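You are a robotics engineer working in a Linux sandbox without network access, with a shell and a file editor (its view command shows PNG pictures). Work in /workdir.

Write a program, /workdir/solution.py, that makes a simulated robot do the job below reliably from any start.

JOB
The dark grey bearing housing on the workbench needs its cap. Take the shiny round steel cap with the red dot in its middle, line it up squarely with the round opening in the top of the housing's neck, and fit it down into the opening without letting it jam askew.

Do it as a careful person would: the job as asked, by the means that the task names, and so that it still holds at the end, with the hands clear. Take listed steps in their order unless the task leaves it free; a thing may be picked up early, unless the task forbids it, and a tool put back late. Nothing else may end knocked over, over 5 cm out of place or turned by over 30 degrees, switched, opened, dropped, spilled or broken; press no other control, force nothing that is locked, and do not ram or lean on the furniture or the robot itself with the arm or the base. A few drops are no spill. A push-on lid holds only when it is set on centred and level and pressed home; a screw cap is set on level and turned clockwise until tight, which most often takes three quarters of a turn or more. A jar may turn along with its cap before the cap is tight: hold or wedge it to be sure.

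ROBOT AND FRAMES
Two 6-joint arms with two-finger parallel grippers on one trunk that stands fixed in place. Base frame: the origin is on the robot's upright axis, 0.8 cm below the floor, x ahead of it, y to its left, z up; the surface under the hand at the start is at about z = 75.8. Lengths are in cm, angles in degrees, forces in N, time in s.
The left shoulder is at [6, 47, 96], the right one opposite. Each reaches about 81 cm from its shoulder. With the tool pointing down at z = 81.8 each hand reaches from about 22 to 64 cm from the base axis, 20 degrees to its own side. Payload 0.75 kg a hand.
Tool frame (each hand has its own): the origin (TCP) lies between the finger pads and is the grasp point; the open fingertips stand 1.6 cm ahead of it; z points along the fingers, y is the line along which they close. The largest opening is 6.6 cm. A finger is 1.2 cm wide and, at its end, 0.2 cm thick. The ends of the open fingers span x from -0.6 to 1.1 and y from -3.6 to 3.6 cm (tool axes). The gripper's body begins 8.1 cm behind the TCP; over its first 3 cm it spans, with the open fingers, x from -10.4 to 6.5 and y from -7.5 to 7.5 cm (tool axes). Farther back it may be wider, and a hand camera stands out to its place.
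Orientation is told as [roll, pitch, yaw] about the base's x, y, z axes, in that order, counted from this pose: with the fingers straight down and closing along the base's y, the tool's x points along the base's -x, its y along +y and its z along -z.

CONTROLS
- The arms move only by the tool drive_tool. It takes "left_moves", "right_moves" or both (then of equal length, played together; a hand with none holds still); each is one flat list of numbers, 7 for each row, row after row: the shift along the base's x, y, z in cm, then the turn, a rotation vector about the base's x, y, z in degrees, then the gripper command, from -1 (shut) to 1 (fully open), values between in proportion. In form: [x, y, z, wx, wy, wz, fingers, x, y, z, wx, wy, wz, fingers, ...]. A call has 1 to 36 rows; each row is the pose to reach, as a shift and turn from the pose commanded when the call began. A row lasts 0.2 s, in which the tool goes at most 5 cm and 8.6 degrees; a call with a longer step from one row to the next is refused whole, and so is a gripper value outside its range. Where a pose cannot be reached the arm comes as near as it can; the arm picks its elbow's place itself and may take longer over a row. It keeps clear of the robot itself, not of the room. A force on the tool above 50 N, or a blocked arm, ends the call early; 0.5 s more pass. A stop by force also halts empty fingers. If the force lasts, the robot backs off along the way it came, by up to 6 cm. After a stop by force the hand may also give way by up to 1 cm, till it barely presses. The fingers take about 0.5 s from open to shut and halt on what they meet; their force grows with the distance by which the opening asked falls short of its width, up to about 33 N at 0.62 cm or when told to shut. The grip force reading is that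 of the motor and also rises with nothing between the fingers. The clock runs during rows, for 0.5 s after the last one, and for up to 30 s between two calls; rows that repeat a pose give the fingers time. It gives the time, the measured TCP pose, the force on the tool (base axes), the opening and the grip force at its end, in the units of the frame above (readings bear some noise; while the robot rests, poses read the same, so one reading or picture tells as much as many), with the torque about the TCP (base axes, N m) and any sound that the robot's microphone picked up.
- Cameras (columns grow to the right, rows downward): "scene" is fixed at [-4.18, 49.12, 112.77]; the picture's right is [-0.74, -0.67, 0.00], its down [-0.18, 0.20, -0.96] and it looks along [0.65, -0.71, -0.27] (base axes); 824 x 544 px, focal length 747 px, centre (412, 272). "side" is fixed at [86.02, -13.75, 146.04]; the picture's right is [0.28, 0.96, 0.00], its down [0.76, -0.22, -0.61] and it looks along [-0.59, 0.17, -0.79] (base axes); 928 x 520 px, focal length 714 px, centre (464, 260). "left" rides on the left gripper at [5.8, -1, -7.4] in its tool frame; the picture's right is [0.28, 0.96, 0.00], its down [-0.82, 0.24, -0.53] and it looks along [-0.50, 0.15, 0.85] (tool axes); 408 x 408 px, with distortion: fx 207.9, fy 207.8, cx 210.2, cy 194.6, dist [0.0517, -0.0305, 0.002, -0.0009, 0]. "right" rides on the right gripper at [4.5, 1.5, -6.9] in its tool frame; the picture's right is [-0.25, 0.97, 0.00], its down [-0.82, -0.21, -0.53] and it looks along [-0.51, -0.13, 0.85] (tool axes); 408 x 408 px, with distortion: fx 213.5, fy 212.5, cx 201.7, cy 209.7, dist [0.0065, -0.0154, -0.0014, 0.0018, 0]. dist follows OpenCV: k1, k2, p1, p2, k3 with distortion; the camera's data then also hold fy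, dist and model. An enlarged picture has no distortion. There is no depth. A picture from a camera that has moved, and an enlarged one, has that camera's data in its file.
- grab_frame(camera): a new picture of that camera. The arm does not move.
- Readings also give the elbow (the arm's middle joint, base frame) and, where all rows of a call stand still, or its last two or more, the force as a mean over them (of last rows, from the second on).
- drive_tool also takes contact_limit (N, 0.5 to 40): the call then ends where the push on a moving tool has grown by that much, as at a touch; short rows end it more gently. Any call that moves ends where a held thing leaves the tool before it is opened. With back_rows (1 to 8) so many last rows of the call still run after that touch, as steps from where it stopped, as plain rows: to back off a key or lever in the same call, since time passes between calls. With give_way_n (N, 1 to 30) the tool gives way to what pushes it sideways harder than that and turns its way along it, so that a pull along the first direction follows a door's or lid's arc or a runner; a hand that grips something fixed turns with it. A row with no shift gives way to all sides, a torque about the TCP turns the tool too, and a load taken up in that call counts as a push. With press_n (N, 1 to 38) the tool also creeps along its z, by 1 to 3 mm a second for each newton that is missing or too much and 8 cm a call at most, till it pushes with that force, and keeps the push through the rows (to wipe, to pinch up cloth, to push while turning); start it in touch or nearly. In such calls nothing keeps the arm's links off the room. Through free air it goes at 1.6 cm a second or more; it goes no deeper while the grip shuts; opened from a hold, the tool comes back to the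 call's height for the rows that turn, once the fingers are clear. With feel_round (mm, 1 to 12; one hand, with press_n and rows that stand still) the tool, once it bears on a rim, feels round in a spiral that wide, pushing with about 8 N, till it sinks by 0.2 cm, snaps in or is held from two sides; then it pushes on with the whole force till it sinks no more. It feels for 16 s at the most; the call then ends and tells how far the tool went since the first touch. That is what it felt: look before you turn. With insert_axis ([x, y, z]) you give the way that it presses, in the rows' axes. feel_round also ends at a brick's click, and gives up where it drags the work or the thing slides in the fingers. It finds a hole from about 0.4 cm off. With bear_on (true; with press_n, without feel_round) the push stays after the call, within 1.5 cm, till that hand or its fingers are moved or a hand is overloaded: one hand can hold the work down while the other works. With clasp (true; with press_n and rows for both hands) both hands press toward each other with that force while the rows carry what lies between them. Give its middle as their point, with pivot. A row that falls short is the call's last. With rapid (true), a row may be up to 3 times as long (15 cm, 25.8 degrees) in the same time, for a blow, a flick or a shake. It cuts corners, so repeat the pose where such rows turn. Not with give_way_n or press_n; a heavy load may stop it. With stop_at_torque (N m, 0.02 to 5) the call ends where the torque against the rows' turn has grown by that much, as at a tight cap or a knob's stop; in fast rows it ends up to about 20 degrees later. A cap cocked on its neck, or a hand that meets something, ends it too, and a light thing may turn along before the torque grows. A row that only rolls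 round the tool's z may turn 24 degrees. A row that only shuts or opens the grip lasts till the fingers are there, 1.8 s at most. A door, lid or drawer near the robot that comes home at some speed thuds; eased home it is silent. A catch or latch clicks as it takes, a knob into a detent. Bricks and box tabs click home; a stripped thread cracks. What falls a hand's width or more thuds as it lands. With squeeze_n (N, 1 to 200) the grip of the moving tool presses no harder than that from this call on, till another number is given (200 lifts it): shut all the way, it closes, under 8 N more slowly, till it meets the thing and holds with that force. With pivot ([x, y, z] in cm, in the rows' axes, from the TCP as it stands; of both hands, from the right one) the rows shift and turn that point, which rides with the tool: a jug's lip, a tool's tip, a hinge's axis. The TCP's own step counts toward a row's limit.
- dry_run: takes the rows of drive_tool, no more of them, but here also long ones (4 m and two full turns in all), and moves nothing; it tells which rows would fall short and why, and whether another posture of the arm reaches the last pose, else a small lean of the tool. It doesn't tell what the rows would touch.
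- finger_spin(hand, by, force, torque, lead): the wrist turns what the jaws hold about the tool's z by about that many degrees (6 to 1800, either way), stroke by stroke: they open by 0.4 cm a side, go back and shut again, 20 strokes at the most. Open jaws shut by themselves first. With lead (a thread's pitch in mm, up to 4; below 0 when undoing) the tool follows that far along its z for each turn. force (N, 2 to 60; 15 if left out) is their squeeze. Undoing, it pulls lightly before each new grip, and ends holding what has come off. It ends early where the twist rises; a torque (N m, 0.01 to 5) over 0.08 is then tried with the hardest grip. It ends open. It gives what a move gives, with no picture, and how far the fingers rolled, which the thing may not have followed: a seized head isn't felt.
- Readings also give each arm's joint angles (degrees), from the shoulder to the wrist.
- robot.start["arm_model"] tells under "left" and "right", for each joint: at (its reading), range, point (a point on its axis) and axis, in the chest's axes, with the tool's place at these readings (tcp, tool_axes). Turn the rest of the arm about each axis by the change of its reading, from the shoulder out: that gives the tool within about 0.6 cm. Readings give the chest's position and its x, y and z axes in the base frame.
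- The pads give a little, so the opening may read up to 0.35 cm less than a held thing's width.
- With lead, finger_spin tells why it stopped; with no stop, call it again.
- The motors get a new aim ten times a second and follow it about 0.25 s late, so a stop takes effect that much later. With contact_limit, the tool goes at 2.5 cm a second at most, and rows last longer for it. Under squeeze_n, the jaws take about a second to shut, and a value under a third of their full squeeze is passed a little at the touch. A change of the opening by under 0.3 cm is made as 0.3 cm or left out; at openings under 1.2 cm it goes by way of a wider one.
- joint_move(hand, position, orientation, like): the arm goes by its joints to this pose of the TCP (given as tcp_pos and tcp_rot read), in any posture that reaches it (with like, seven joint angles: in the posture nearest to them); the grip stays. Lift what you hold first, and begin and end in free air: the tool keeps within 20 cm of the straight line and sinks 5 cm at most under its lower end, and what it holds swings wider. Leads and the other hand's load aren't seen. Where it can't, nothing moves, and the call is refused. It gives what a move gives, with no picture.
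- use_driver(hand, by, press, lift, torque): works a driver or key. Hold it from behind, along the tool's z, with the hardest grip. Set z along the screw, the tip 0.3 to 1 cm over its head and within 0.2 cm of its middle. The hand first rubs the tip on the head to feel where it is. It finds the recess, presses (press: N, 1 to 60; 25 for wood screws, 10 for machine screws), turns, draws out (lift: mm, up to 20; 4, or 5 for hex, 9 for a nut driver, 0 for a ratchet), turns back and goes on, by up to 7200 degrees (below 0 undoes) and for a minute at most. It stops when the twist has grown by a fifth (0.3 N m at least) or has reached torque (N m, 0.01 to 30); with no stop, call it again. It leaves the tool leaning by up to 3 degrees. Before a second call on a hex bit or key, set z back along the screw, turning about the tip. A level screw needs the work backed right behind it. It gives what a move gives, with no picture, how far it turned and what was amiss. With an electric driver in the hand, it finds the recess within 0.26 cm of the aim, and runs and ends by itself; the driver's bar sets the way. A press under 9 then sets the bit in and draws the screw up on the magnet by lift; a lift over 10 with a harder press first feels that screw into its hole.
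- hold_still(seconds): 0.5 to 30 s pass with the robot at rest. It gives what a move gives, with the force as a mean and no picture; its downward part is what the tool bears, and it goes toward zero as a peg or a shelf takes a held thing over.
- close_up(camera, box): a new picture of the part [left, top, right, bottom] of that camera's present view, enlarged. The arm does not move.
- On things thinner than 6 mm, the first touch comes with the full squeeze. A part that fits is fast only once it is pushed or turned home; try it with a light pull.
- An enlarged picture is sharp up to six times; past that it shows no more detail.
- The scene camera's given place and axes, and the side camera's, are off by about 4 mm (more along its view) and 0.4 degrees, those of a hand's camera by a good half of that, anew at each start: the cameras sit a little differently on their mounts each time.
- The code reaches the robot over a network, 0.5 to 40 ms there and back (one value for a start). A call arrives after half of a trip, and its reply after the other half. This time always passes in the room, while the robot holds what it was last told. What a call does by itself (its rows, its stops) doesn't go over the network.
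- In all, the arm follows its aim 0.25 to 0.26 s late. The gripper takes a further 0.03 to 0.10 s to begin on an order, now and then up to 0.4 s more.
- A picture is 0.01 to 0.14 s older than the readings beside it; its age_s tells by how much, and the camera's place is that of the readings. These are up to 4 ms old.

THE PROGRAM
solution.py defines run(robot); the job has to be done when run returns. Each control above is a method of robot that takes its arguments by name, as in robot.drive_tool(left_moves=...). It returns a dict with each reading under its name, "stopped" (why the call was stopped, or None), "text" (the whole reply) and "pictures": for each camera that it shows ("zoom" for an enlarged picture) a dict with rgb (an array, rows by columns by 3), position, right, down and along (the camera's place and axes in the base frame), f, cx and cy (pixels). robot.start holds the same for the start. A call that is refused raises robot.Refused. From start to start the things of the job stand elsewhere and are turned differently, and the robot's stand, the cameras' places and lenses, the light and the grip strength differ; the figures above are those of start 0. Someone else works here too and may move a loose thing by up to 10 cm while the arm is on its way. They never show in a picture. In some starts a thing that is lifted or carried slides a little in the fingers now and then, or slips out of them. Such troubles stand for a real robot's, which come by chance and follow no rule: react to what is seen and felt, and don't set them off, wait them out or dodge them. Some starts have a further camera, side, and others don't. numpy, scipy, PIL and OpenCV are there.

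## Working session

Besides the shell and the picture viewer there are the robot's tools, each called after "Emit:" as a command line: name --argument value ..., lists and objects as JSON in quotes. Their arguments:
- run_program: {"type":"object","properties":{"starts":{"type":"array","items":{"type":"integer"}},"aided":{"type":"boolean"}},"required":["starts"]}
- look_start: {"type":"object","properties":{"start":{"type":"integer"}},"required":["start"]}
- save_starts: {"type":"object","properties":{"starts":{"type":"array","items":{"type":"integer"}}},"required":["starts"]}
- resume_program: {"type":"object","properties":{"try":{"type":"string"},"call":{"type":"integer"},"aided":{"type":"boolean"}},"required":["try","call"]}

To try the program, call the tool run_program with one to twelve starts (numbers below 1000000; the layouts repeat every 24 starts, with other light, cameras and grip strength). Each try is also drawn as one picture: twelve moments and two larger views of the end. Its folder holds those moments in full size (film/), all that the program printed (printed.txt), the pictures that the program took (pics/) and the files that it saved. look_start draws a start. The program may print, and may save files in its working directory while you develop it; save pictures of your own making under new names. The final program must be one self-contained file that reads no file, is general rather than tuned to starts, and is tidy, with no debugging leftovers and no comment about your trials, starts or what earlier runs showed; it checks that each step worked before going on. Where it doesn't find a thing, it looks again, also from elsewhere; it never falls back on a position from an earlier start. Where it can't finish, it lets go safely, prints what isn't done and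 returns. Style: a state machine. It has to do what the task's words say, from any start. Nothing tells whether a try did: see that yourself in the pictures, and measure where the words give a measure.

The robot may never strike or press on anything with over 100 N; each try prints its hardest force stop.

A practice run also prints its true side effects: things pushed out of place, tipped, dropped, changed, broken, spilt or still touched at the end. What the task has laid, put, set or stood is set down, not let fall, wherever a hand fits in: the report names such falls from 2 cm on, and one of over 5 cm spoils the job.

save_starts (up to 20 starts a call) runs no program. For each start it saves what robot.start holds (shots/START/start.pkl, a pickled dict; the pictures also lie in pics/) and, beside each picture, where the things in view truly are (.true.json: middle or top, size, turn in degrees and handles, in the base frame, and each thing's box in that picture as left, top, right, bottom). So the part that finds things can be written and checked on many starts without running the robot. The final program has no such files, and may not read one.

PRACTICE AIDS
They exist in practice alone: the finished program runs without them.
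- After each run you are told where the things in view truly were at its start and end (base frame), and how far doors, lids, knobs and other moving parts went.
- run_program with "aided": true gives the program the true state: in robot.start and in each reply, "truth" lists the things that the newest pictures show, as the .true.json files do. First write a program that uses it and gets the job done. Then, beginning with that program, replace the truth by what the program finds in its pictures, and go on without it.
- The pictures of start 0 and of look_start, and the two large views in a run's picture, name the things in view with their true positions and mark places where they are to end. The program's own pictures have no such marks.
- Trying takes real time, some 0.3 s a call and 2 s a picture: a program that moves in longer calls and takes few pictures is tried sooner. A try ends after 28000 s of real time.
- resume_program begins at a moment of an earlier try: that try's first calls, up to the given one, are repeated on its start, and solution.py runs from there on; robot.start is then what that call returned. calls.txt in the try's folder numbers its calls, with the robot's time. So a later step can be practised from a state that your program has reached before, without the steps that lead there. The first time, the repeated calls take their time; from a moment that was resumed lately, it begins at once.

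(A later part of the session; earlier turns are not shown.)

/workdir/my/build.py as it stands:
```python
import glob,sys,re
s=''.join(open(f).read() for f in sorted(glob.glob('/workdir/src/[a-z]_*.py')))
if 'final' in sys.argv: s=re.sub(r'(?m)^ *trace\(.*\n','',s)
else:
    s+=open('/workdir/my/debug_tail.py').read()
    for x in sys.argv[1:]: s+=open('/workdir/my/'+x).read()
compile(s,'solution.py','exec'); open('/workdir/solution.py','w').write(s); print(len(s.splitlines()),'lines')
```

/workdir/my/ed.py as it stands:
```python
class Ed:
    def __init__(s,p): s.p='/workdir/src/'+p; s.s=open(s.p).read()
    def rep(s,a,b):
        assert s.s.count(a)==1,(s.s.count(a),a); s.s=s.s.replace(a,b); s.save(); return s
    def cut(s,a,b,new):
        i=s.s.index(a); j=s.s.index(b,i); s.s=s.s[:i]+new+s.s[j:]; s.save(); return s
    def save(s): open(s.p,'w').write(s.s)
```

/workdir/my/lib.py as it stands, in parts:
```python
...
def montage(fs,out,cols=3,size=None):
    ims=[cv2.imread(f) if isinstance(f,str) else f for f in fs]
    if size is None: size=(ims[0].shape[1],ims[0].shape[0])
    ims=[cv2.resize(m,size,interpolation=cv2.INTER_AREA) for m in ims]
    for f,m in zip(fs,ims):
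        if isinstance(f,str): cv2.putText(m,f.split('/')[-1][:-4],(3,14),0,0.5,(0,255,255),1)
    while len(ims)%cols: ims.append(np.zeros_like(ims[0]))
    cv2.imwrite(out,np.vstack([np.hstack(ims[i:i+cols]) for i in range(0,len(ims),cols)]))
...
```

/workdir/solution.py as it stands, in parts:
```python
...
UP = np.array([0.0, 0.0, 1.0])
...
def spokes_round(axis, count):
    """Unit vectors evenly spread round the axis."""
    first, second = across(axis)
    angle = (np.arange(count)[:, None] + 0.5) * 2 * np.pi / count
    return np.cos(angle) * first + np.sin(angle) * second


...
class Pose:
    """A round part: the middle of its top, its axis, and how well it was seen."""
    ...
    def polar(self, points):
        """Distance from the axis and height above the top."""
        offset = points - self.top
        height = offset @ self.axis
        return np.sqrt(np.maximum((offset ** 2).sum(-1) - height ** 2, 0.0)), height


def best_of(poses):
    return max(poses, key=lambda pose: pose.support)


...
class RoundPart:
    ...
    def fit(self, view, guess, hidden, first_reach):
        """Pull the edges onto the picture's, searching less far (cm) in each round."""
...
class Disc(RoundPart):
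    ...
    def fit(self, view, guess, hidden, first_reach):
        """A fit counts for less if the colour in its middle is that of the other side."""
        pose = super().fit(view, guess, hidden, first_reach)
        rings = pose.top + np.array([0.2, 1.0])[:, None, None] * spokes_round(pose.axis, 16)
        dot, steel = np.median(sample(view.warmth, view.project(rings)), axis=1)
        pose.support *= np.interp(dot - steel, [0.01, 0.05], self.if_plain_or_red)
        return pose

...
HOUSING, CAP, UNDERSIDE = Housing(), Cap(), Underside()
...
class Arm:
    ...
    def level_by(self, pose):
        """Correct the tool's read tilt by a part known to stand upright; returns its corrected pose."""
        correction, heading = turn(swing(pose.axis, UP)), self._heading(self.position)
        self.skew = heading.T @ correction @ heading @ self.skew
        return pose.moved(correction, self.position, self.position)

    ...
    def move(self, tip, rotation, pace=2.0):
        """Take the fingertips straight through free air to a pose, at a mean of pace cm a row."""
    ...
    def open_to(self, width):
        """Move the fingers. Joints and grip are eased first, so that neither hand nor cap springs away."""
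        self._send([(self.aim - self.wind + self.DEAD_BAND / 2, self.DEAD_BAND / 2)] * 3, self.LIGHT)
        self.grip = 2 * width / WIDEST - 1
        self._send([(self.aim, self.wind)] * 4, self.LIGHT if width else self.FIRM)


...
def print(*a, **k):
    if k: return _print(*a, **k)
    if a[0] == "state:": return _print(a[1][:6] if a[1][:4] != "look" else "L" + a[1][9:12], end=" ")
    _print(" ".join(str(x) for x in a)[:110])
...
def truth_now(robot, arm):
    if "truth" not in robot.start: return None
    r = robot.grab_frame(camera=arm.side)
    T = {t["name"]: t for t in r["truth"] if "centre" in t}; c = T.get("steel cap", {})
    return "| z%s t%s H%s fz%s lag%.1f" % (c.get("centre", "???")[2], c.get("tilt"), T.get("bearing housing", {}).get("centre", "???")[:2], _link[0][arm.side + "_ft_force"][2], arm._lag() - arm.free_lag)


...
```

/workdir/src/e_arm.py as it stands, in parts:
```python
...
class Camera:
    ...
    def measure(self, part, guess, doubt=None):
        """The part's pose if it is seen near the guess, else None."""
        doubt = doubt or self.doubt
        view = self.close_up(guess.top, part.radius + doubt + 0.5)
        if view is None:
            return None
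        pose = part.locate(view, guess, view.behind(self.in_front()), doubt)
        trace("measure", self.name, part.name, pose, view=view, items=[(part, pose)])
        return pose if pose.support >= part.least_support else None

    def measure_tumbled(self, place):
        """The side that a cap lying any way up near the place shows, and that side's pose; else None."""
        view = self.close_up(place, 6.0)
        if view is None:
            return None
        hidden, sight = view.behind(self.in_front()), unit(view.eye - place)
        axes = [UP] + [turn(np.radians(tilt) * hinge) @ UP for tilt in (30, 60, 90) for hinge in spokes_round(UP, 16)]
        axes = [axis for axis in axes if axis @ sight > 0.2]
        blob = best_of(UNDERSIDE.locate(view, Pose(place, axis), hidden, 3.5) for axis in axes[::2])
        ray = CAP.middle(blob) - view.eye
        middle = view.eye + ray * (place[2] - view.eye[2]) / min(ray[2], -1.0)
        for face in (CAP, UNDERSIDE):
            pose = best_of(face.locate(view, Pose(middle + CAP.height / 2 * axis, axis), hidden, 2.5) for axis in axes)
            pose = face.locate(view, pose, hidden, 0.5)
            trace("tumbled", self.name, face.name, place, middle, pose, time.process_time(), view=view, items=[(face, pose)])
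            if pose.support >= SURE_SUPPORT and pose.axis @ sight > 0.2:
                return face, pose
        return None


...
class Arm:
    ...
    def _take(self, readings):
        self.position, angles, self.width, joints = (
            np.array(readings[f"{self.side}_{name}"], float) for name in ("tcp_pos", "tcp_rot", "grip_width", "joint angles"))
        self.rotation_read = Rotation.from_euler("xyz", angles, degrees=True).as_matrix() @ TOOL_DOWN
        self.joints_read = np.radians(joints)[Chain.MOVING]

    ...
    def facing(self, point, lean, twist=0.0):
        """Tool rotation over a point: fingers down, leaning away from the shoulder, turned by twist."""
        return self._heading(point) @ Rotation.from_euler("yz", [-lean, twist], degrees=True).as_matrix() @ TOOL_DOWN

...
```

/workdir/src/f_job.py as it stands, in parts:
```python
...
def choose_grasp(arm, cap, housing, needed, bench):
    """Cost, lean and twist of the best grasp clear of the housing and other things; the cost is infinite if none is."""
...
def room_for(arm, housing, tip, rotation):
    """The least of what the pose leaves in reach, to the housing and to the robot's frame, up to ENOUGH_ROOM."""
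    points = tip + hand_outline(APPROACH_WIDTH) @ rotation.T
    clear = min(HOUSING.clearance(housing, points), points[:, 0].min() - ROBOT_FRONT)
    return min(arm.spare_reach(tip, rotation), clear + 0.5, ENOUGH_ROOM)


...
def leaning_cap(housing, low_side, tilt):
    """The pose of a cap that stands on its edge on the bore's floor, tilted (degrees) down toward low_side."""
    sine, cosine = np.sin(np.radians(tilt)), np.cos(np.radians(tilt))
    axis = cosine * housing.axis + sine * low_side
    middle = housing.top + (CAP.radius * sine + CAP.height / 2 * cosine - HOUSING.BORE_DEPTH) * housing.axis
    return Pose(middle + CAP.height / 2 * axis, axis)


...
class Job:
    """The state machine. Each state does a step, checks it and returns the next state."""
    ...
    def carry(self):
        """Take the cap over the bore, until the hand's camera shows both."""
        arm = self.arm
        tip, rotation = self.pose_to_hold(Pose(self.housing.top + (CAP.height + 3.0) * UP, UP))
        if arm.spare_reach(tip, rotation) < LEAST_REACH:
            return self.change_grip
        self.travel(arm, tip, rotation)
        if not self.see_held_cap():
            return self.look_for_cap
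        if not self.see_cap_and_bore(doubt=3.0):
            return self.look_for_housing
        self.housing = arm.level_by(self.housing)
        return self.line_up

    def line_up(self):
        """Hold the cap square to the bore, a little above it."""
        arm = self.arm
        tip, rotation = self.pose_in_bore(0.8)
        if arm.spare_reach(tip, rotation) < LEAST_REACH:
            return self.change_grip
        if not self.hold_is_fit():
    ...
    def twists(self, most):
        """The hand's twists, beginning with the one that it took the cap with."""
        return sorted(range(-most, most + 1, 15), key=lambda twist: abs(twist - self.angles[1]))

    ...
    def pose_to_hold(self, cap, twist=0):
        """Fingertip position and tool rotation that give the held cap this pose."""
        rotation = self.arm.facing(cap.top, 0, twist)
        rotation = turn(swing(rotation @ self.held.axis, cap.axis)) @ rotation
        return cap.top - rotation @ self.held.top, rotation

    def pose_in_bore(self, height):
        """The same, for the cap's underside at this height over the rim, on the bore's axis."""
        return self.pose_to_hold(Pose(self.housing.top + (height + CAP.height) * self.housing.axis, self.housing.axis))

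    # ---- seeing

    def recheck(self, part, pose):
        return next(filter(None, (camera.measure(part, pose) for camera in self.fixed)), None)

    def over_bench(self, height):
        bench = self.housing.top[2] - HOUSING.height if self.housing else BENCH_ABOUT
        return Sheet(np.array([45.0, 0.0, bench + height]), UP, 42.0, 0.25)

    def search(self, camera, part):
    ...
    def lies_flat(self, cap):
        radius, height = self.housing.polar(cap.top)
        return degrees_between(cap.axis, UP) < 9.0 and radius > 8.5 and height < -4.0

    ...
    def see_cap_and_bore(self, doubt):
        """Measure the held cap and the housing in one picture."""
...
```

```bash
cd /workdir && cp -r src my/src_057 && sed -i '/^    name = "/d' src/c_part.py && sed -i 's/part\.name/type(part).__name__.lower()/; s/face\.name/type(face).__name__.lower()/' src/e_arm.py && python3 my/build.py final && awk 'length>120{print FILENAME":"FNR": "length": "$0}' solution.py; python3 -m pyflakes solution.py 2>&1 | head; python3 - <<'E'
import ast,re,collections
s=open('/workdir/solution.py').read()
t=ast.parse(s)
names=set()
for n in ast.walk(t):
    if isinstance(n,(ast.FunctionDef,ast.ClassDef)): names.add(n.name)
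    if isinstance(n,ast.Name) and isinstance(n.ctx,ast.Store): names.add(n.id)
    if isinstance(n,ast.Attribute) and isinstance(n.ctx,ast.Store): names.add(n.attr)
    if isinstance(n,ast.arg): names.add(n.arg)
print([n for n in names if len(re.findall(r'\b'+n+r'\b',s))<2])
for f in ast.walk(t):
    if isinstance(f,ast.FunctionDef):
        st={n.id for n in ast.walk(f) if isinstance(n,ast.Name) and isinstance(n.ctx,ast.Store)}|{a.arg for a in f.args.args}
        ld={n.id for n in ast.walk(f) if isinstance(n,ast.Name) and isinstance(n.ctx,ast.Load)}
        u=st-ld-{'_','self'}
        if u: print(f.name,u)
print(re.findall(r'\n{4,}',s))
E
```

```text
1428 lines
solution.py:621: 126:             np.array(readings[f"{self.side}_{name}"], float) for name in ("tcp_pos", "tcp_rot", "grip_width", "joint angles"))
solution.py:1013: 123:         cost, *self.angles = choose_grasp(arm, self.cap, self.housing, needed, bench if self.lies_flat(self.cap) else None)
solution.py:1061: 122:         twist = max(self.twists(135), key=lambda t: room_for(arm, self.housing, middle, arm.facing(middle, lean - 87, t)))
solution.py:1413: 124:         guesses = [leaning_cap(housing, side, tilt) for side in spokes_round(housing.axis, 16) for tilt in range(0, 81, 10)]
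python3.13: No module named pyflakes
[]
change {'view', 'sheet'}
[]
```

```bash
cd /workdir/my && python3 - <<'E'
from ed import Ed
Ed('e_arm.py').rep("""        self.position, angles, self.width, joints = (
            np.array(readings[f"{self.side}_{name}"], float) for name in ("tcp_pos", "tcp_rot", "grip_width", "joint angles"))
""","""        names = ("tcp_pos", "tcp_rot", "grip_width", "joint angles")
        self.position, angles, self.width, joints = (np.array(readings[f"{self.side}_{name}"], float) for name in names)
""")
e=Ed('f_job.py')
e.rep("""        cost, *self.angles = choose_grasp(arm, self.cap, self.housing, needed, bench if self.lies_flat(self.cap) else None)
""","""        around = bench if self.lies_flat(self.cap) else None
        cost, *self.angles = choose_grasp(arm, self.cap, self.housing, needed, around)
""")
e.rep("""        twist = max(self.twists(135), key=lambda t: room_for(arm, self.housing, middle, arm.facing(middle, lean - 87, t)))
        rotation = arm.facing(middle, lean - 87, twist)
""","""        on_edge = [(twist, arm.facing(middle, lean - 87, twist)) for twist in self.twists(135)]
        twist, rotation = max(on_edge, key=lambda option: room_for(arm, self.housing, middle, option[1]))
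""")
e.rep("""        guesses = [leaning_cap(housing, side, tilt) for side in spokes_round(housing.axis, 16) for tilt in range(0, 81, 10)]
        cap = best_of(CAP.fit(view, guess, hidden, 0.2) for guess in guesses)
""","""        leans = itertools.product(spokes_round(housing.axis, 16), range(0, 81, 10))
        cap = best_of(CAP.fit(view, leaning_cap(housing, side, tilt), hidden, 0.2) for side, tilt in leans)
""")
E
cd /workdir && python3 my/build.py final && awk 'length>120' solution.py; grep -n "trace\|truth\|pickle\|open(" solution.py; md5sum solution.py
```

```text
1429 lines
3068a8cf9287c479737f49d6f0f8fd59  solution.py
```

Emit:
run_program --starts '[150,151,152,153,154,155,156,157,158,159,160,161]'

```text
start 150: the program ran to its end; ended at 152 s after 141 calls; force stops 0; side effects: none; picture: runs/058_start150/film.png
truly, at the start (base frame, cm): steel cap middle [54.0, -11.4, 75.3], turned 95.0 degrees; bearing housing middle [48.4, 9.0, 78.3], turned 95.0 degrees
truly, at the end (base frame, cm): steel cap middle [48.3, 9.0, 76.9], turned 138.0 degrees; bearing housing bore top [48.3, 9.0, 76.3], turned 95.0 degrees; bearing housing middle [48.3, 9.0, 78.3], turned 95.0 degrees; steel hammer middle [58.1, 38.4, 76.3], turned 137.0 degrees; bent washer middle [61.2, 27.0, 75.0], turned 91.0 degrees; bent washer's raised half middle [61.2, 25.6, 75.0], turned to 0.0 degrees (shut 0.0, open 30.0)
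truly, parts that move: bent washer's raised half turns from 0 (shut) to 30 (open) degrees: 0 at the start, 0 to 0 on the way, 0 at the end; combination pliers handle turns from 0 (shut) to 32 (open) degrees: 0 at the start, 0 to 0 on the way, 0 at the end
state: survey
state: plan
state: choose_spot
state: approach
state: grasp
state: set_down
state: plan
state: approach
state: grasp
state: carry
state: line_up
state: insert
state: release
state: inspect
Done: the cap lies level at the bottom of the bore.

start 151: the program ran to its end; ended at 64 s after 58 calls; force stops 0; side effects: none; picture: runs/058_start151/film.png
truly, at the start (base frame, cm): 
truly, at the end (base frame, cm): 
state: survey
state: plan
state: approach
state: grasp
state: carry
state: line_up
state: insert
state: release
state: inspect
Done: the cap lies level at the bottom of the bore.

start 152: the program ran to its end; ended at 705 s after 144 calls; force stops 0; side effects: none; picture: runs/058_start152/film.png
truly, at the start (base frame, cm): steel cap middle [45.1, -12.2, 75.0], turned 94.0 degrees; bearing housing bore top [42.9, 8.1, 75.9], turned 88.0 degrees; bearing housing middle [42.9, 8.1, 78.0], turned 88.0 degrees; combination pliers middle [55.6, 3.0, 75.1], turned 84.0 degrees; combination pliers handle middle [57.4, 2.9, 75.1], turned to 0.0 degrees (shut 0.0, open 32.0); bent washer's raised half middle [62.9, 23.5, 74.6], turned to 0.0 degrees (shut 0.0, open 30.0); bent washer middle [63.0, 24.9, 74.6], turned 88.0 degrees
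truly, at the end (base frame, cm): steel cap middle [43.0, 8.1, 76.6], turned -52.0 degrees; bearing housing bore top [42.9, 8.1, 75.9], turned 88.0 degrees; bearing housing middle [42.9, 8.1, 78.0], turned 88.0 degrees; long screwdriver middle [51.2, -39.2, 75.4], turned 96.0 degrees; steel hammer middle [52.7, 35.9, 75.7], turned 50.0 degrees; bent washer middle [63.0, 24.9, 74.6], turned 88.0 degrees; bent washer's raised half middle [62.9, 23.5, 74.6], turned to 0.0 degrees (shut 0.0, open 30.0)
truly, parts that move: combination pliers handle turns from 0 (shut) to 32 (open) degrees: 0 at the start, 0 to 0 on the way, 0 at the end; bent washer's raised half turns from 0 (shut) to 30 (open) degrees: 0 at the start, 0 to 0 on the way, 0 at the end
state: survey
state: plan
state: choose_spot
state: approach
state: grasp
state: set_down
interrupted: stopped in row 9 (right hand): the held thing left the tool; the commanded pose is now the measured one
state: recover
state: look_for_cap
state: survey
state: plan
state: approach
state: grasp
state: carry
state: line_up
interrupted: stopped in row 6 (left hand): the held thing left the tool; the commanded pose is now the measured one
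state: recover
state: look_for_cap
state: survey
state: inspect
state: search_bench
NOT DONE: the cap is seen neither in the bore nor on the bench.

start 153: the program ran to its end; ended at 163 s after 167 calls; force stops 0; side effects: none; picture: runs/058_start153/film.png
truly, at the start (base frame, cm): steel cap middle [45.4, -16.7, 76.3], turned 92.0 degrees; bearing housing bore top [44.1, 3.7, 77.2], turned 86.0 degrees; bearing housing middle [44.1, 3.7, 79.3], turned 86.0 degrees; combination pliers middle [56.2, -2.3, 76.4], turned 95.0 degrees; combination pliers handle middle [58.0, -2.0, 76.4], turned to 0.0 degrees (shut 0.0, open 32.0); bent washer's raised half middle [62.3, 24.3, 75.9], turned to 0.0 degrees (shut 0.0, open 30.0); bent washer middle [62.2, 25.7, 75.9], turned 95.0 degrees; tied copper hank middle [68.1, -10.3, 77.1], turned 101.0 degrees; tied copper hank middle [72.3, 14.1, 76.7], turned 144.0 degrees; steel hammer middle [53.7, 29.0, 77.2], turned 49.0 degrees
truly, at the end (base frame, cm): steel cap middle [44.0, 3.6, 77.9], turned 105.0 degrees; bearing housing bore top [44.1, 3.7, 77.2], turned 86.0 degrees; bearing housing middle [44.1, 3.7, 79.3], turned 86.0 degrees; steel hammer middle [53.7, 29.0, 77.2], turned 49.0 degrees; bent washer middle [62.2, 25.7, 75.9], turned 95.0 degrees; bent washer's raised half middle [62.3, 24.3, 75.9], turned to 0.0 degrees (shut 0.0, open 30.0); long screwdriver middle [53.3, -45.6, 76.7], turned 99.0 degrees
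truly, parts that move: combination pliers handle turns from 0 (shut) to 32 (open) degrees: 0 at the start, 0 to 0 on the way, 0 at the end; bent washer's raised half turns from 0 (shut) to 30 (open) degrees: 0 at the start, 0 to 0 on the way, 0 at the end; scrap scale tare button slides from 0 (shut) to 2 (open) mm: -0 at the start, -0 to -0 on the way, -0 at the end
state: survey
state: plan
state: approach
state: grasp
state: carry
state: line_up
state: insert
state: recover
state: carry
state: line_up
state: insert
state: release
state: inspect
Done: the cap lies level at the bottom of the bore.

start 154: the program ran to its end; ended at 72 s after 67 calls; force stops 0; side effects: none; picture: runs/058_start154/film.png
truly, at the start (base frame, cm): steel cap middle [44.4, 3.1, 76.0], turned 94.0 degrees; bearing housing bore top [41.2, 22.1, 77.0], turned 90.0 degrees; bearing housing middle [41.2, 22.1, 79.0], turned 90.0 degrees; combination pliers middle [54.0, 20.6, 76.1], turned 87.0 degrees; combination pliers handle middle [55.8, 20.6, 76.1], turned to 0.0 degrees (shut 0.0, open 32.0); bent washer middle [60.7, 41.0, 75.6], turned 146.0 degrees; bent washer's raised half middle [61.8, 40.2, 75.6], turned to 0.0 degrees (shut 0.0, open 30.0); tied copper hank middle [67.0, 31.6, 76.4], turned 114.0 degrees; steel hammer middle [55.0, 47.5, 76.9], turned 87.0 degrees; tied copper hank middle [67.1, 9.4, 76.8], turned 105.0 degrees; copper scrap tray middle [72.6, 3.2, 78.4], turned 95.0 degrees
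truly, at the end (base frame, cm): steel cap middle [41.1, 22.1, 77.6], turned 90.0 degrees; bearing housing bore top [41.1, 22.2, 77.0], turned 90.0 degrees; bearing housing middle [41.1, 22.2, 79.0], turned 90.0 degrees; combination pliers middle [54.0, 20.6, 76.1], turned 87.0 degrees; combination pliers handle middle [55.8, 20.6, 76.1], turned to 0.0 degrees (shut 0.0, open 32.0); long screwdriver middle [57.0, -28.1, 76.4], turned 116.0 degrees; bent washer middle [60.7, 41.0, 75.6], turned 146.0 degrees; bent washer's raised half middle [61.8, 40.2, 75.6], turned to 0.0 degrees (shut 0.0, open 30.0); steel hammer middle [55.0, 47.5, 76.9], turned 87.0 degrees
truly, parts that move: combination pliers handle turns from 0 (shut) to 32 (open) degrees: 0 at the start, 0 to 0 on the way, 0 at the end; bent washer's raised half turns from 0 (shut) to 30 (open) degrees: 0 at the start, 0 to 0 on the way, 0 at the end
state: survey
state: plan
state: approach
state: grasp
state: carry
state: line_up
state: insert
state: line_up
state: insert
state: release
state: inspect
Done: the cap lies level at the bottom of the bore.

start 155: the program ran to its end; ended at 133 s after 128 calls; force stops 0; side effects: none; picture: runs/058_start155/film.png
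truly, at the start (base frame, cm): steel cap middle [45.4, -10.7, 76.2], turned 90.0 degrees; bearing housing bore top [42.0, 8.0, 77.1], turned 91.0 degrees; bearing housing middle [42.0, 8.0, 79.2], turned 91.0 degrees; combination pliers middle [53.0, 2.7, 76.3], turned 71.0 degrees; combination pliers handle middle [54.7, 2.2, 76.3], turned to 0.0 degrees (shut 0.0, open 32.0); steel hammer middle [51.8, 27.2, 77.1], turned 108.0 degrees
truly, at the end (base frame, cm): steel cap middle [41.9, 8.0, 77.8], turned 119.0 degrees; bearing housing bore top [41.9, 8.1, 77.1], turned 91.0 degrees; steel hammer middle [51.8, 27.2, 77.1], turned 108.0 degrees; bearing housing middle [41.9, 8.1, 79.2], turned 91.0 degrees; long screwdriver middle [54.1, -36.3, 76.6], turned 82.0 degrees; combination pliers middle [53.0, 2.7, 76.3], turned 71.0 degrees; combination pliers handle middle [54.7, 2.2, 76.3], turned to 0.0 degrees (shut 0.0, open 32.0)
truly, parts that move: combination pliers handle turns from 0 (shut) to 32 (open) degrees: 0 at the start, 0 to 0 on the way, 0 at the end; bent washer's raised half turns from 0 (shut) to 30 (open) degrees: 0 at the start, 0 to 0 on the way, 0 at the end
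state: survey
state: plan
state: choose_spot
state: approach
state: grasp
state: set_down
state: plan
state: approach
state: grasp
state: carry
state: line_up
state: insert
state: line_up
state: insert
state: release
state: inspect
Done: the cap lies level at the bottom of the bore.

start 156: the program ran to its end; ended at 134 s after 125 calls; force stops 0; side effects: none; picture: runs/058_start156/film.png
truly, at the start (base frame, cm): steel cap middle [50.1, -7.3, 75.4], turned 88.0 degrees; bearing housing middle [48.0, 12.9, 78.4], turned 84.0 degrees; long screwdriver middle [53.1, -36.4, 75.8], turned 97.0 degrees; combination pliers middle [60.1, 7.9, 75.5], turned 57.0 degrees; combination pliers handle middle [61.6, 7.0, 75.5], turned to 0.0 degrees (shut 0.0, open 32.0); tied copper hank middle [72.4, -3.3, 76.3], turned 95.0 degrees; copper scrap tray middle [76.7, -11.2, 77.8], turned 85.0 degrees; tied copper hank middle [79.8, -20.0, 76.3], turned 160.0 degrees; scrap scale tare button middle [69.3, -47.8, 76.7], slid to -0.0 (shut 0.0, open 0.2); bent washer's raised half middle [70.0, 26.8, 75.0], turned to 0.0 degrees (shut 0.0, open 30.0); bent washer middle [70.2, 28.2, 75.0], turned 80.0 degrees
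truly, at the end (base frame, cm): steel cap middle [47.9, 13.0, 77.0], turned 125.0 degrees; bearing housing bore top [48.0, 12.9, 76.4], turned 84.0 degrees; bearing housing middle [48.0, 12.9, 78.4], turned 84.0 degrees; long screwdriver middle [53.1, -36.4, 75.8], turned 97.0 degrees
truly, parts that move: combination pliers handle turns from 0 (shut) to 32 (open) degrees: 0 at the start, 0 to 0 on the way, 0 at the end; scrap scale tare button slides from 0 (shut) to 2 (open) mm: -0 at the start, -0 to -0 on the way, -0 at the end; bent washer's raised half turns from 0 (shut) to 30 (open) degrees: 0 at the start, 0 to 0 on the way, 0 at the end
state: survey
state: plan
state: choose_spot
state: approach
state: grasp
state: set_down
state: plan
state: approach
state: grasp
state: carry
interrupted: stopped in row 6 (left hand): the held thing left the tool; the commanded pose is now the measured one
state: recover
state: look_for_cap
state: survey
state: plan
state: approach
state: grasp
state: carry
state: line_up
state: insert
state: release
state: inspect
Done: the cap lies level at the bottom of the bore.

start 157: the program ran to its end; ended at 87 s after 81 calls; force stops 0; side effects: none; picture: runs/058_start157/film.png
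truly, at the start (base frame, cm): steel cap middle [44.5, -7.2, 75.3], turned 90.0 degrees; bearing housing middle [44.7, 10.8, 78.3], turned 86.0 degrees; combination pliers middle [56.5, 7.1, 75.4], turned 73.0 degrees; combination pliers handle middle [58.3, 6.7, 75.4], turned to 0.0 degrees (shut 0.0, open 32.0); bent washer middle [58.3, 26.1, 74.9], turned 125.0 degrees; bent washer's raised half middle [59.1, 25.0, 74.9], turned to 0.0 degrees (shut 0.0, open 30.0)
truly, at the end (base frame, cm): steel cap middle [44.7, 10.8, 76.9], turned 105.0 degrees; bearing housing bore top [44.7, 10.8, 76.2], turned 86.0 degrees; bearing housing middle [44.7, 10.8, 78.3], turned 86.0 degrees; long screwdriver middle [49.1, -41.0, 75.7], turned 117.0 degrees; bent washer middle [58.3, 26.1, 74.9], turned 125.0 degrees; bent washer's raised half middle [59.1, 25.0, 74.9], turned to 0.0 degrees (shut 0.0, open 30.0); combination pliers middle [56.5, 7.1, 75.4], turned 73.0 degrees; scrap scale tare button middle [61.9, -46.2, 76.6], slid to -0.0 (shut 0.0, open 0.2); steel hammer middle [57.4, 39.3, 76.2], turned 63.0 degrees
truly, parts that move: combination pliers handle turns from 0 (shut) to 32 (open) degrees: 0 at the start, 0 to 0 on the way, 0 at the end; bent washer's raised half turns from 0 (shut) to 30 (open) degrees: 0 at the start, 0 to 0 on the way, 0 at the end; scrap scale tare button slides from 0 (shut) to 2 (open) mm: -0 at the start, -0 to -0 on the way, -0 at the end
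state: survey
state: plan
state: choose_spot
state: approach
state: look_for_cap
state: survey
state: plan
state: approach
state: grasp
state: carry
state: line_up
state: insert
state: release
state: inspect
Done: the cap lies level at the bottom of the bore.

start 158: the program ran to its end; ended at 86 s after 65 calls; force stops 0; side effects: none; picture: runs/058_start158/film.png
truly, at the start (base frame, cm): steel cap middle [46.1, -18.0, 76.0], turned 83.0 degrees; long screwdriver middle [51.7, -46.5, 76.4], turned 65.0 degrees; bearing housing middle [46.8, 1.9, 79.0], turned 87.0 degrees; tied copper hank middle [69.8, -13.2, 76.8], turned 99.0 degrees; copper scrap tray middle [74.6, -20.5, 78.1], turned 89.0 degrees; combination pliers middle [58.4, -4.9, 76.1], turned 93.0 degrees; combination pliers handle middle [60.1, -4.7, 76.1], turned to 0.0 degrees (shut 0.0, open 32.0); tied copper hank middle [78.4, -28.9, 76.8], turned 164.0 degrees; bent washer's raised half middle [58.5, 14.8, 75.6], turned to 0.0 degrees (shut 0.0, open 30.0); bent washer middle [59.6, 15.6, 75.6], turned 37.0 degrees
truly, at the end (base frame, cm): steel cap middle [46.8, 1.9, 77.6], turned 97.0 degrees; bearing housing bore top [46.8, 1.9, 76.9], turned 87.0 degrees; steel hammer middle [51.2, 27.5, 76.9], turned 57.0 degrees; long screwdriver middle [51.7, -46.5, 76.4], turned 65.0 degrees; bearing housing middle [46.8, 1.9, 79.0], turned 87.0 degrees; bent washer's raised half middle [58.5, 14.8, 75.6], turned to 0.0 degrees (shut 0.0, open 30.0); bent washer middle [59.6, 15.6, 75.6], turned 37.0 degrees
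truly, parts that move: combination pliers handle turns from 0 (shut) to 32 (open) degrees: 0 at the start, 0 to 0 on the way, 0 at the end; bent washer's raised half turns from 0 (shut) to 30 (open) degrees: 0 at the start, 0 to 0 on the way, 0 at the end
state: survey
state: plan
state: approach
state: grasp
state: carry
state: line_up
state: insert
state: release
state: inspect
Done: the cap lies level at the bottom of the bore.

start 159: the program ran to its end; ended at 234 s after 264 calls; force stops 0; side effects: none; picture: runs/058_start159/film.png
truly, at the start (base frame, cm): steel cap middle [46.5, -12.1, 76.2], turned 85.0 degrees; bearing housing bore top [44.6, 9.6, 77.2], turned 88.0 degrees; bearing housing middle [44.6, 9.6, 79.2], turned 88.0 degrees; combination pliers middle [53.7, 0.2, 76.3], turned 76.0 degrees; combination pliers handle middle [55.4, -0.2, 76.3], turned to 0.0 degrees (shut 0.0, open 32.0); bent washer's raised half middle [62.3, 26.9, 75.9], turned to 0.0 degrees (shut 0.0, open 30.0); bent washer middle [63.2, 28.0, 75.9], turned 52.0 degrees
truly, at the end (base frame, cm): steel cap middle [44.6, 9.6, 77.8], turned 120.0 degrees; bearing housing bore top [44.6, 9.6, 77.2], turned 88.0 degrees; bearing housing middle [44.6, 9.6, 79.2], turned 88.0 degrees; steel hammer middle [52.5, 32.1, 77.0], turned 58.0 degrees; long screwdriver middle [53.5, -38.8, 76.6], turned 95.0 degrees; combination pliers middle [53.7, 0.2, 76.3], turned 76.0 degrees
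truly, parts that move: combination pliers handle turns from 0 (shut) to 32 (open) degrees: 0 at the start, 0 to 0 on the way, 0 at the end; bent washer's raised half turns from 0 (shut) to 30 (open) degrees: 0 at the start, 0 to 0 on the way, 0 at the end
state: survey
state: plan
state: choose_spot
state: approach
state: look_for_cap
state: survey
state: plan
state: choose_spot
state: approach
state: grasp
state: set_down
state: plan
state: approach
state: grasp
state: carry
state: line_up
state: insert
state: recover
state: carry
state: line_up
state: insert
state: release
state: inspect
Done: the cap lies level at the bottom of the bore.

start 160: the program ran to its end; ended at 112 s after 112 calls; force stops 0; side effects: none; picture: runs/058_start160/film.png
truly, at the start (base frame, cm): steel cap middle [34.7, -15.4, 76.2], turned 89.0 degrees; bearing housing bore top [33.0, 5.2, 77.2], turned 89.0 degrees; bearing housing middle [33.0, 5.2, 79.2], turned 89.0 degrees; combination pliers middle [45.8, 1.7, 76.4], turned 74.0 degrees; combination pliers handle middle [47.6, 1.3, 76.4], turned to 0.0 degrees (shut 0.0, open 32.0); tied copper hank middle [57.6, -8.7, 77.0], turned 103.0 degrees; copper scrap tray middle [62.8, -15.8, 78.4], turned 93.0 degrees; long screwdriver middle [41.0, -41.2, 76.6], turned 111.0 degrees; tied copper hank middle [67.0, -23.9, 77.0], turned 168.0 degrees; bent washer's raised half middle [48.2, 26.0, 75.9], turned to 0.0 degrees (shut 0.0, open 30.0); tied copper hank middle [57.8, 11.8, 76.7], turned 89.0 degrees; bent washer middle [49.0, 27.1, 75.9], turned 57.0 degrees
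truly, at the end (base frame, cm): steel cap middle [33.1, 5.3, 77.8], turned 118.0 degrees; bearing housing bore top [33.0, 5.2, 77.2], turned 89.0 degrees; steel hammer middle [39.2, 29.1, 77.0], turned 104.0 degrees; bent washer's raised half middle [48.2, 26.0, 75.9], turned to 0.0 degrees (shut 0.0, open 30.0); bent washer middle [49.0, 27.1, 75.9], turned 57.0 degrees; bearing housing middle [33.0, 5.2, 79.2], turned 89.0 degrees; long screwdriver middle [41.0, -41.2, 76.6], turned 111.0 degrees; combination pliers middle [45.8, 1.7, 76.4], turned 74.0 degrees; tied copper hank middle [57.8, 11.8, 76.7], turned 89.0 degrees; combination pliers handle middle [47.6, 1.3, 76.4], turned to 0.0 degrees (shut 0.0, open 32.0); tied copper hank middle [57.6, -8.7, 77.0], turned 103.0 degrees; copper scrap tray middle [62.8, -15.8, 78.4], turned 93.0 degrees
truly, parts that move: combination pliers handle turns from 0 (shut) to 32 (open) degrees: 0 at the start, 0 to 0 on the way, 0 at the end; bent washer's raised half turns from 0 (shut) to 30 (open) degrees: 0 at the start, 0 to 0 on the way, 0 at the end
state: survey
state: plan
state: approach
state: grasp
state: carry
state: line_up
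state: insert
state: release
state: inspect
Done: the cap lies level at the bottom of the bore.

start 161: the program ran to its end; ended at 134 s after 130 calls; force stops 0; side effects: none; picture: runs/058_start161/film.png
truly, at the start (base frame, cm): steel cap middle [48.3, -12.9, 76.3], turned 90.0 degrees; bearing housing bore top [49.4, 7.9, 77.2], turned 78.0 degrees; bearing housing middle [49.4, 7.9, 79.3], turned 78.0 degrees; combination pliers middle [60.7, 0.9, 76.4], turned 75.0 degrees; combination pliers handle middle [62.4, 0.5, 76.4], turned to 0.0 degrees (shut 0.0, open 32.0); tied copper hank middle [70.3, -12.1, 77.0], turned 91.0 degrees; long screwdriver middle [52.6, -40.9, 76.7], turned 76.0 degrees; copper scrap tray middle [74.0, -19.3, 78.3], turned 81.0 degrees
truly, at the end (base frame, cm): steel cap middle [49.3, 7.9, 77.9], turned 125.0 degrees; bearing housing bore top [49.4, 7.9, 77.2], turned 78.0 degrees; bearing housing middle [49.4, 7.9, 79.3], turned 78.0 degrees; long screwdriver middle [52.6, -40.9, 76.7], turned 76.0 degrees; steel hammer middle [58.0, 32.2, 77.3], turned 89.0 degrees
truly, parts that move: combination pliers handle turns from 0 (shut) to 32 (open) degrees: 0 at the start, 0 to 0 on the way, 0 at the end; bent washer's raised half turns from 0 (shut) to 30 (open) degrees: 0 at the start, 0 to 0 on the way, 0 at the end; scrap scale tare button slides from 0 (shut) to 2 (open) mm: -0 at the start, -0 to -0 on the way, -0 at the end
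state: survey
state: plan
state: choose_spot
state: approach
state: grasp
state: set_down
state: plan
state: approach
state: grasp
state: carry
state: line_up
state: insert
state: release
interrupted: stopped in row 3 (left hand): the held thing left the tool; the commanded pose is now the measured one
state: recover
state: look_for_cap
state: survey
state: inspect
Done: the cap lies level at the bottom of the bore.
```

```bash
cd /workdir && ls runs/058_start151/pics | tail -4; grep -n "close_up\|grab" runs/058_start152/calls.txt | cut -c1-110 | sed -n 20,60p | tr '\n' ';' | cut -c1-2500; ls runs/058_start152/pics | tr '\n' ' ' | cut -c1-1500; cat my/lib.py | grep -n "def montage" -A12
```

```text
065_zoom.json
065_zoom.png
066_zoom.json
066_zoom.png
39:39 47.3 s grab_frame;41:41 49.5 s close_up;43:43 51.1 s close_up;46:46 52.9 s close_up;49:49 56.0 s close_up;52:52 61.4 s close_up;53:53 61.8 s close_up;58:58 69.0 s grab_frame;59:59 69.2 s close_up;60:60 69.8 s close_up;61:61 70.5 s close_up;62:62 71.1 s grab_frame;63:63 71.2 s close_up;64:64 71.8 s grab_frame;65:65 71.9 s close_up;66:66 72.3 s close_up;67:67 72.7 s close_up;68:68 73.1 s close_up;69:69 73.5 s grab_frame;70:70 73.6 s close_up;71:71 74.1 s close_up;72:72 74.5 s close_up;73:73 74.9 s close_up;74:74 75.3 s grab_frame;75:75 75.3 s close_up;76:76 75.7 s close_up;77:77 75.9 s close_up;78:78 76.2 s close_up;79:79 76.6 s grab_frame;80:80 76.6 s close_up;81:81 76.9 s close_up;82:82 77.2 s close_up;83:83 77.5 s close_up;85:85 83.0 s close_up;86:86 83.5 s close_up;87:87 84.1 s close_up;89:89 92.8 s grab_frame;90:90 92.9 s close_up;91:91 111.8 s close_up;92:92 129.3 s close_up;93:93 148.1 s grab_frame;
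000_left.json 000_left.png 000_right.json 000_right.png 000_scene.json 000_scene.png 000_side.json 000_side.png 001_side.json 001_side.png 002_zoom.json 002_zoom.png 003_side.json 003_side.png 004_zoom.json 004_zoom.png 008_zoom.json 008_zoom.png 009_right.json 009_right.png 012_zoom.json 012_zoom.png 013_zoom.json 013_zoom.png 014_right.json 014_right.png 017_zoom.json 017_zoom.png 019_zoom.json 019_zoom.png 025_zoom.json 025_zoom.png 028_zoom.json 028_zoom.png 037_side.json 037_side.png 038_zoom.json 038_zoom.png 039_side.json 039_side.png 040_zoom.json 040_zoom.png 044_zoom.json 044_zoom.png 045_zoom.json 045_zoom.png 047_left.json 047_left.png 049_zoom.json 049_zoom.png 051_zoom.json 051_zoom.png 055_zoom.json 055_zoom.png 058_zoom.json 058_zoom.png 062_zoom.json 062_zoom.png 063_zoom.json 063_zoom.png 069_side.json 069_side.png 070_zoom.json 070_zoom.png 071_zoom.json 071_zoom.png 073_zoom.json 073_zoom.png 074_scene.json 074_scene.png 075_zoom.json 075_zoom.png 076_side.json 076_side.png 077_zoom.json 077_zoom.png 078_zoom.json 078_zoom.png 079_zoom.json 079_zoom.png 080_zoom.json 080_zoom.png 081_scene.json 081_scene.png 082_zoom.json 082_zoom.png 083_zoom.json 083_zoom.png 084_zoom.json 084_zoom.png 085_zoom.json 085_zoom.png 086_left.json 086_left.png 087_zoom.json 087_zoom.png 088_zoom.json 088_zoom.png 089_zoom.json 089_zoom.png 090_zoom.json 090_zoom.png 091_right.json 091_right.png 092_zoom.json 092_zoom.png 093_zoom.json 093_zoom.png 094_zoom.json 094_zoom.png 0
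20:def montage(fs,out,cols=3,size=None):
21-    ims=[cv2.imread(f) if isinstance(f,str) else f for f in fs]
22-    if size is None: size=(ims[0].shape[1],ims[0].shape[0])
23-    ims=[cv2.resize(m,size,interpolation=cv2.INTER_AREA) for m in ims]
24-    for f,m in zip(fs,ims):
25-        if isinstance(f,str): cv2.putText(m,f.split('/')[-1][:-4],(3,14),0,0.5,(0,255,255),1)
26-    while len(ims)%cols: ims.append(np.zeros_like(ims[0]))
27-    cv2.imwrite(out,np.vstack([np.hstack(ims[i:i+cols]) for i in range(0,len(ims),cols)]))
28-def plot(series,size=(700,170),line=True):
29-    W,H=size; m=np.full((H,W,3),255,np.uint8)
30-    xs=np.concatenate([s[0] for s in series]); ys=np.concatenate([s[1] for s in series])
31-    x0,x1,y0,y1=xs.min(),xs.max()+1e-9,ys.min(),ys.max()+1e-9
32-    f=lambda x,y:np.c_[(np.asarray(x)-x0)/(x1-x0)*(W-50)+45,H-15-(np.asarray(y)-y0)/(y1-y0)*(H-22)].astype(np.int32)
```

```bash
cd /workdir && ls runs/058_start152/pics/*.png | sed -n 50,58p | xargs -n1 basename | tr '\n' ' '; sed -n 50,57p runs/058_start152/calls.txt | cut -c1-100; cd my; python3 - <<'E'
from lib import *
import glob
d='/workdir/runs/058_start152/pics/'
z=sorted(glob.glob(d+'*_zoom.png')); i=z.index(d+'094_zoom.png')
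montage([d+'063_zoom.png',z[i+4],'/workdir/runs/058_start151/pics/066_zoom.png'],'a.jpg',3,(400,400))
E
```

```text
089_zoom.png 090_zoom.png 091_right.png 092_zoom.png 093_zoom.png 094_zoom.png 095_zoom.png 098_zoom.png 099_zoom.png 50 58.9 s drive_tool
51 61.4 s drive_tool
52 61.4 s close_up
53 61.8 s close_up
54 64.6 s drive_tool
55 66.1 s drive_tool
56 67.3 s drive_tool
57 69.0 s drive_tool
```

View /workdir/my/a.jpg

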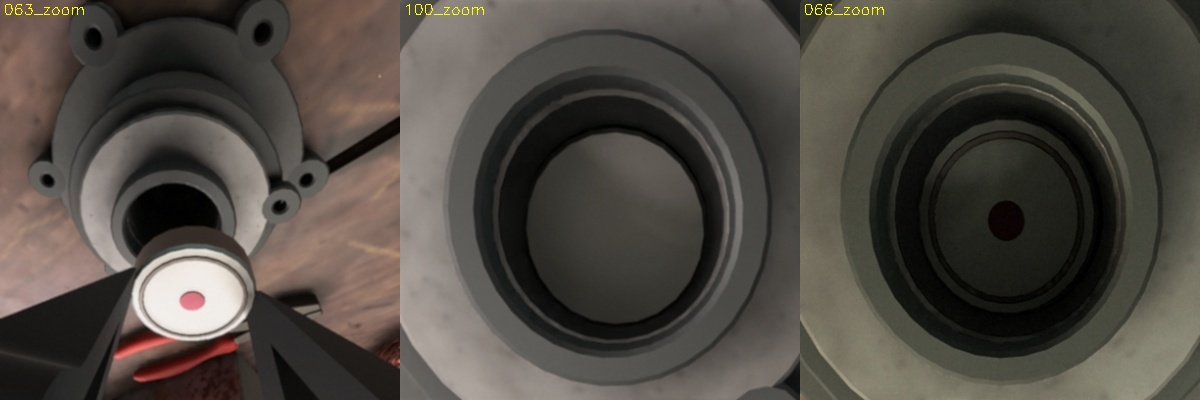

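```bash
cd /workdir && python3 - <<'E'
import glob,re,os
n=0
for f in sorted(glob.glob('runs/0*/printed.txt')):
    k=int(f[5:8])
    if k<19 or 48<=k<=55: continue
    s=open(f).read(); n+=1
    s=re.sub(r'state: (\w{1,6})\w*\n',r'\1 ',s).replace('\n',' ')
    s=re.sub(r'interrupted: stopped in row (\d+) \(\w+ hand\): the held thing left the tool; the commanded pose is now the \w+( one)?',r'SLIP\1',s)
    for m in re.finditer(r'(\S+) (SLIP\d+)',s): print(f[5:-12],m[0],'->',s[m.end():][:70])
print(n)
E
python3 -c "import mujoco" 2>&1 | tail -1
```

```text
030_start118 SLIP7 SLIP7 ->  SLIP6 SLIP7 SLIP7 SLIP6 SLIP7 SLIP7 NOT DONE: the cap is not in the h
030_start118 SLIP6 SLIP7 ->  SLIP7 SLIP6 SLIP7 SLIP7 NOT DONE: the cap is not in the housing. 
030_start118 SLIP7 SLIP6 ->  SLIP7 SLIP7 NOT DONE: the cap is not in the housing. 
030_start118 SLIP7 SLIP7 ->  NOT DONE: the cap is not in the housing. 
034_start21 line_u SLIP5 ->  recove Lcap survey inspec search NOT DONE: the cap was not found. 
034_start23 insert SLIP9 ->  recove Lcap survey inspec press_ inspec Done: the cap lies level at t
045_start33 releas SLIP3 ->  recove Lcap survey inspec Done: the cap lies level at the bottom of t
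045_start41 insert SLIP1 ->  recove Lcap survey inspec Done: the cap lies level at the bottom of t
046_start120 carry SLIP9 ->  recove Lcap survey plan approa grasp carry set_do plan approa grasp c
047_start127 carry SLIP7 ->  recove Lcap survey inspec search NOT DONE: the cap is not seen, dot u
047_start130 insert SLIP1 ->  recove Lcap survey inspec Done: the cap lies level at the bottom of t
047_start131 set_do SLIP11 ->  recove Lcap survey plan choose approa Lcap survey plan choose approa 
047_start132 line_u SLIP3 ->  recove Lcap survey plan approa NOT DONE: the cap lies where the finge
056_start147 set_do SLIP6 ->  recove Lcap survey plan approa grasp carry line_u insert releas inspe
058_start152 set_do SLIP9 ->  recove look_f survey plan approa grasp carry line_u SLIP6 recove look
058_start152 line_u SLIP6 ->  recove look_f survey inspec search NOT DONE: the cap is seen neither 
058_start156 carry SLIP6 ->  recove look_f survey plan approa grasp carry line_u insert releas ins
058_start161 releas SLIP3 ->  recove look_f survey inspec Done: the cap lies level at the bottom of
99
```

```bash
cd /workdir && cp -r src my/src_058 && cp solution.py my/solution_058.py && cd my && python3 - <<'E'
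from ed import Ed
e=Ed('f_job.py')
e.rep('''        """Take the cap over the bore, until the hand's camera shows both."""
        arm = self.arm
        tip, rotation = self.pose_to_hold(Pose(self.housing.top + (CAP.height + 3.0) * UP, UP))
''','''        """Take the cap over the housing's neck, until the hand's camera shows both."""
        arm = self.arm
        tip, rotation = self.pose_over_rim(3.0)
''')
e.rep('''        self.housing = arm.level_by(self.housing)
        return self.line_up

''','''        self.housing = arm.level_by(self.housing)
        return self.lower

    def lower(self):
        """Come down over the rim rather than the bore, out of which a fallen cap can't be fetched."""
        self.arm.move(*self.pose_over_rim(1.0), pace=0.8)
        return self.line_up if self.see_cap_and_bore(doubt=1.2) else self.recover

''')
e.rep('''    # ---- seeing
''','''    def pose_over_rim(self, height):
        """The same, with the cap's middle over the rim on the side where the hand is."""
        aside = self.arm.facing(self.housing.top, 0)[:, 1]
        aside = aside * np.copysign(CAP.radius, aside @ (self.arm.tip - self.housing.top))
        return self.pose_to_hold(Pose(self.housing.top + aside + (height + CAP.height) * UP, UP))

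    # ---- seeing
''')
E
cat > x_rim.py <<'E'


_lower = Job.lower; _done = []
def lower(self):
    if _done: return _lower(self)
    _done.append(1)
    print("DROP", "%.1f %.1f" % self.housing.polar(self.cap.top - CAP.height * UP))
    self.arm.open_to(5.0)
    print(truth_now(self.robot, self.arm))
    return self.recover
Job.lower = lower
Job.MOST_STEPS = 50
E
cd /workdir; python3 my/build.py x_rim.py
```

```text
1513 lines
```

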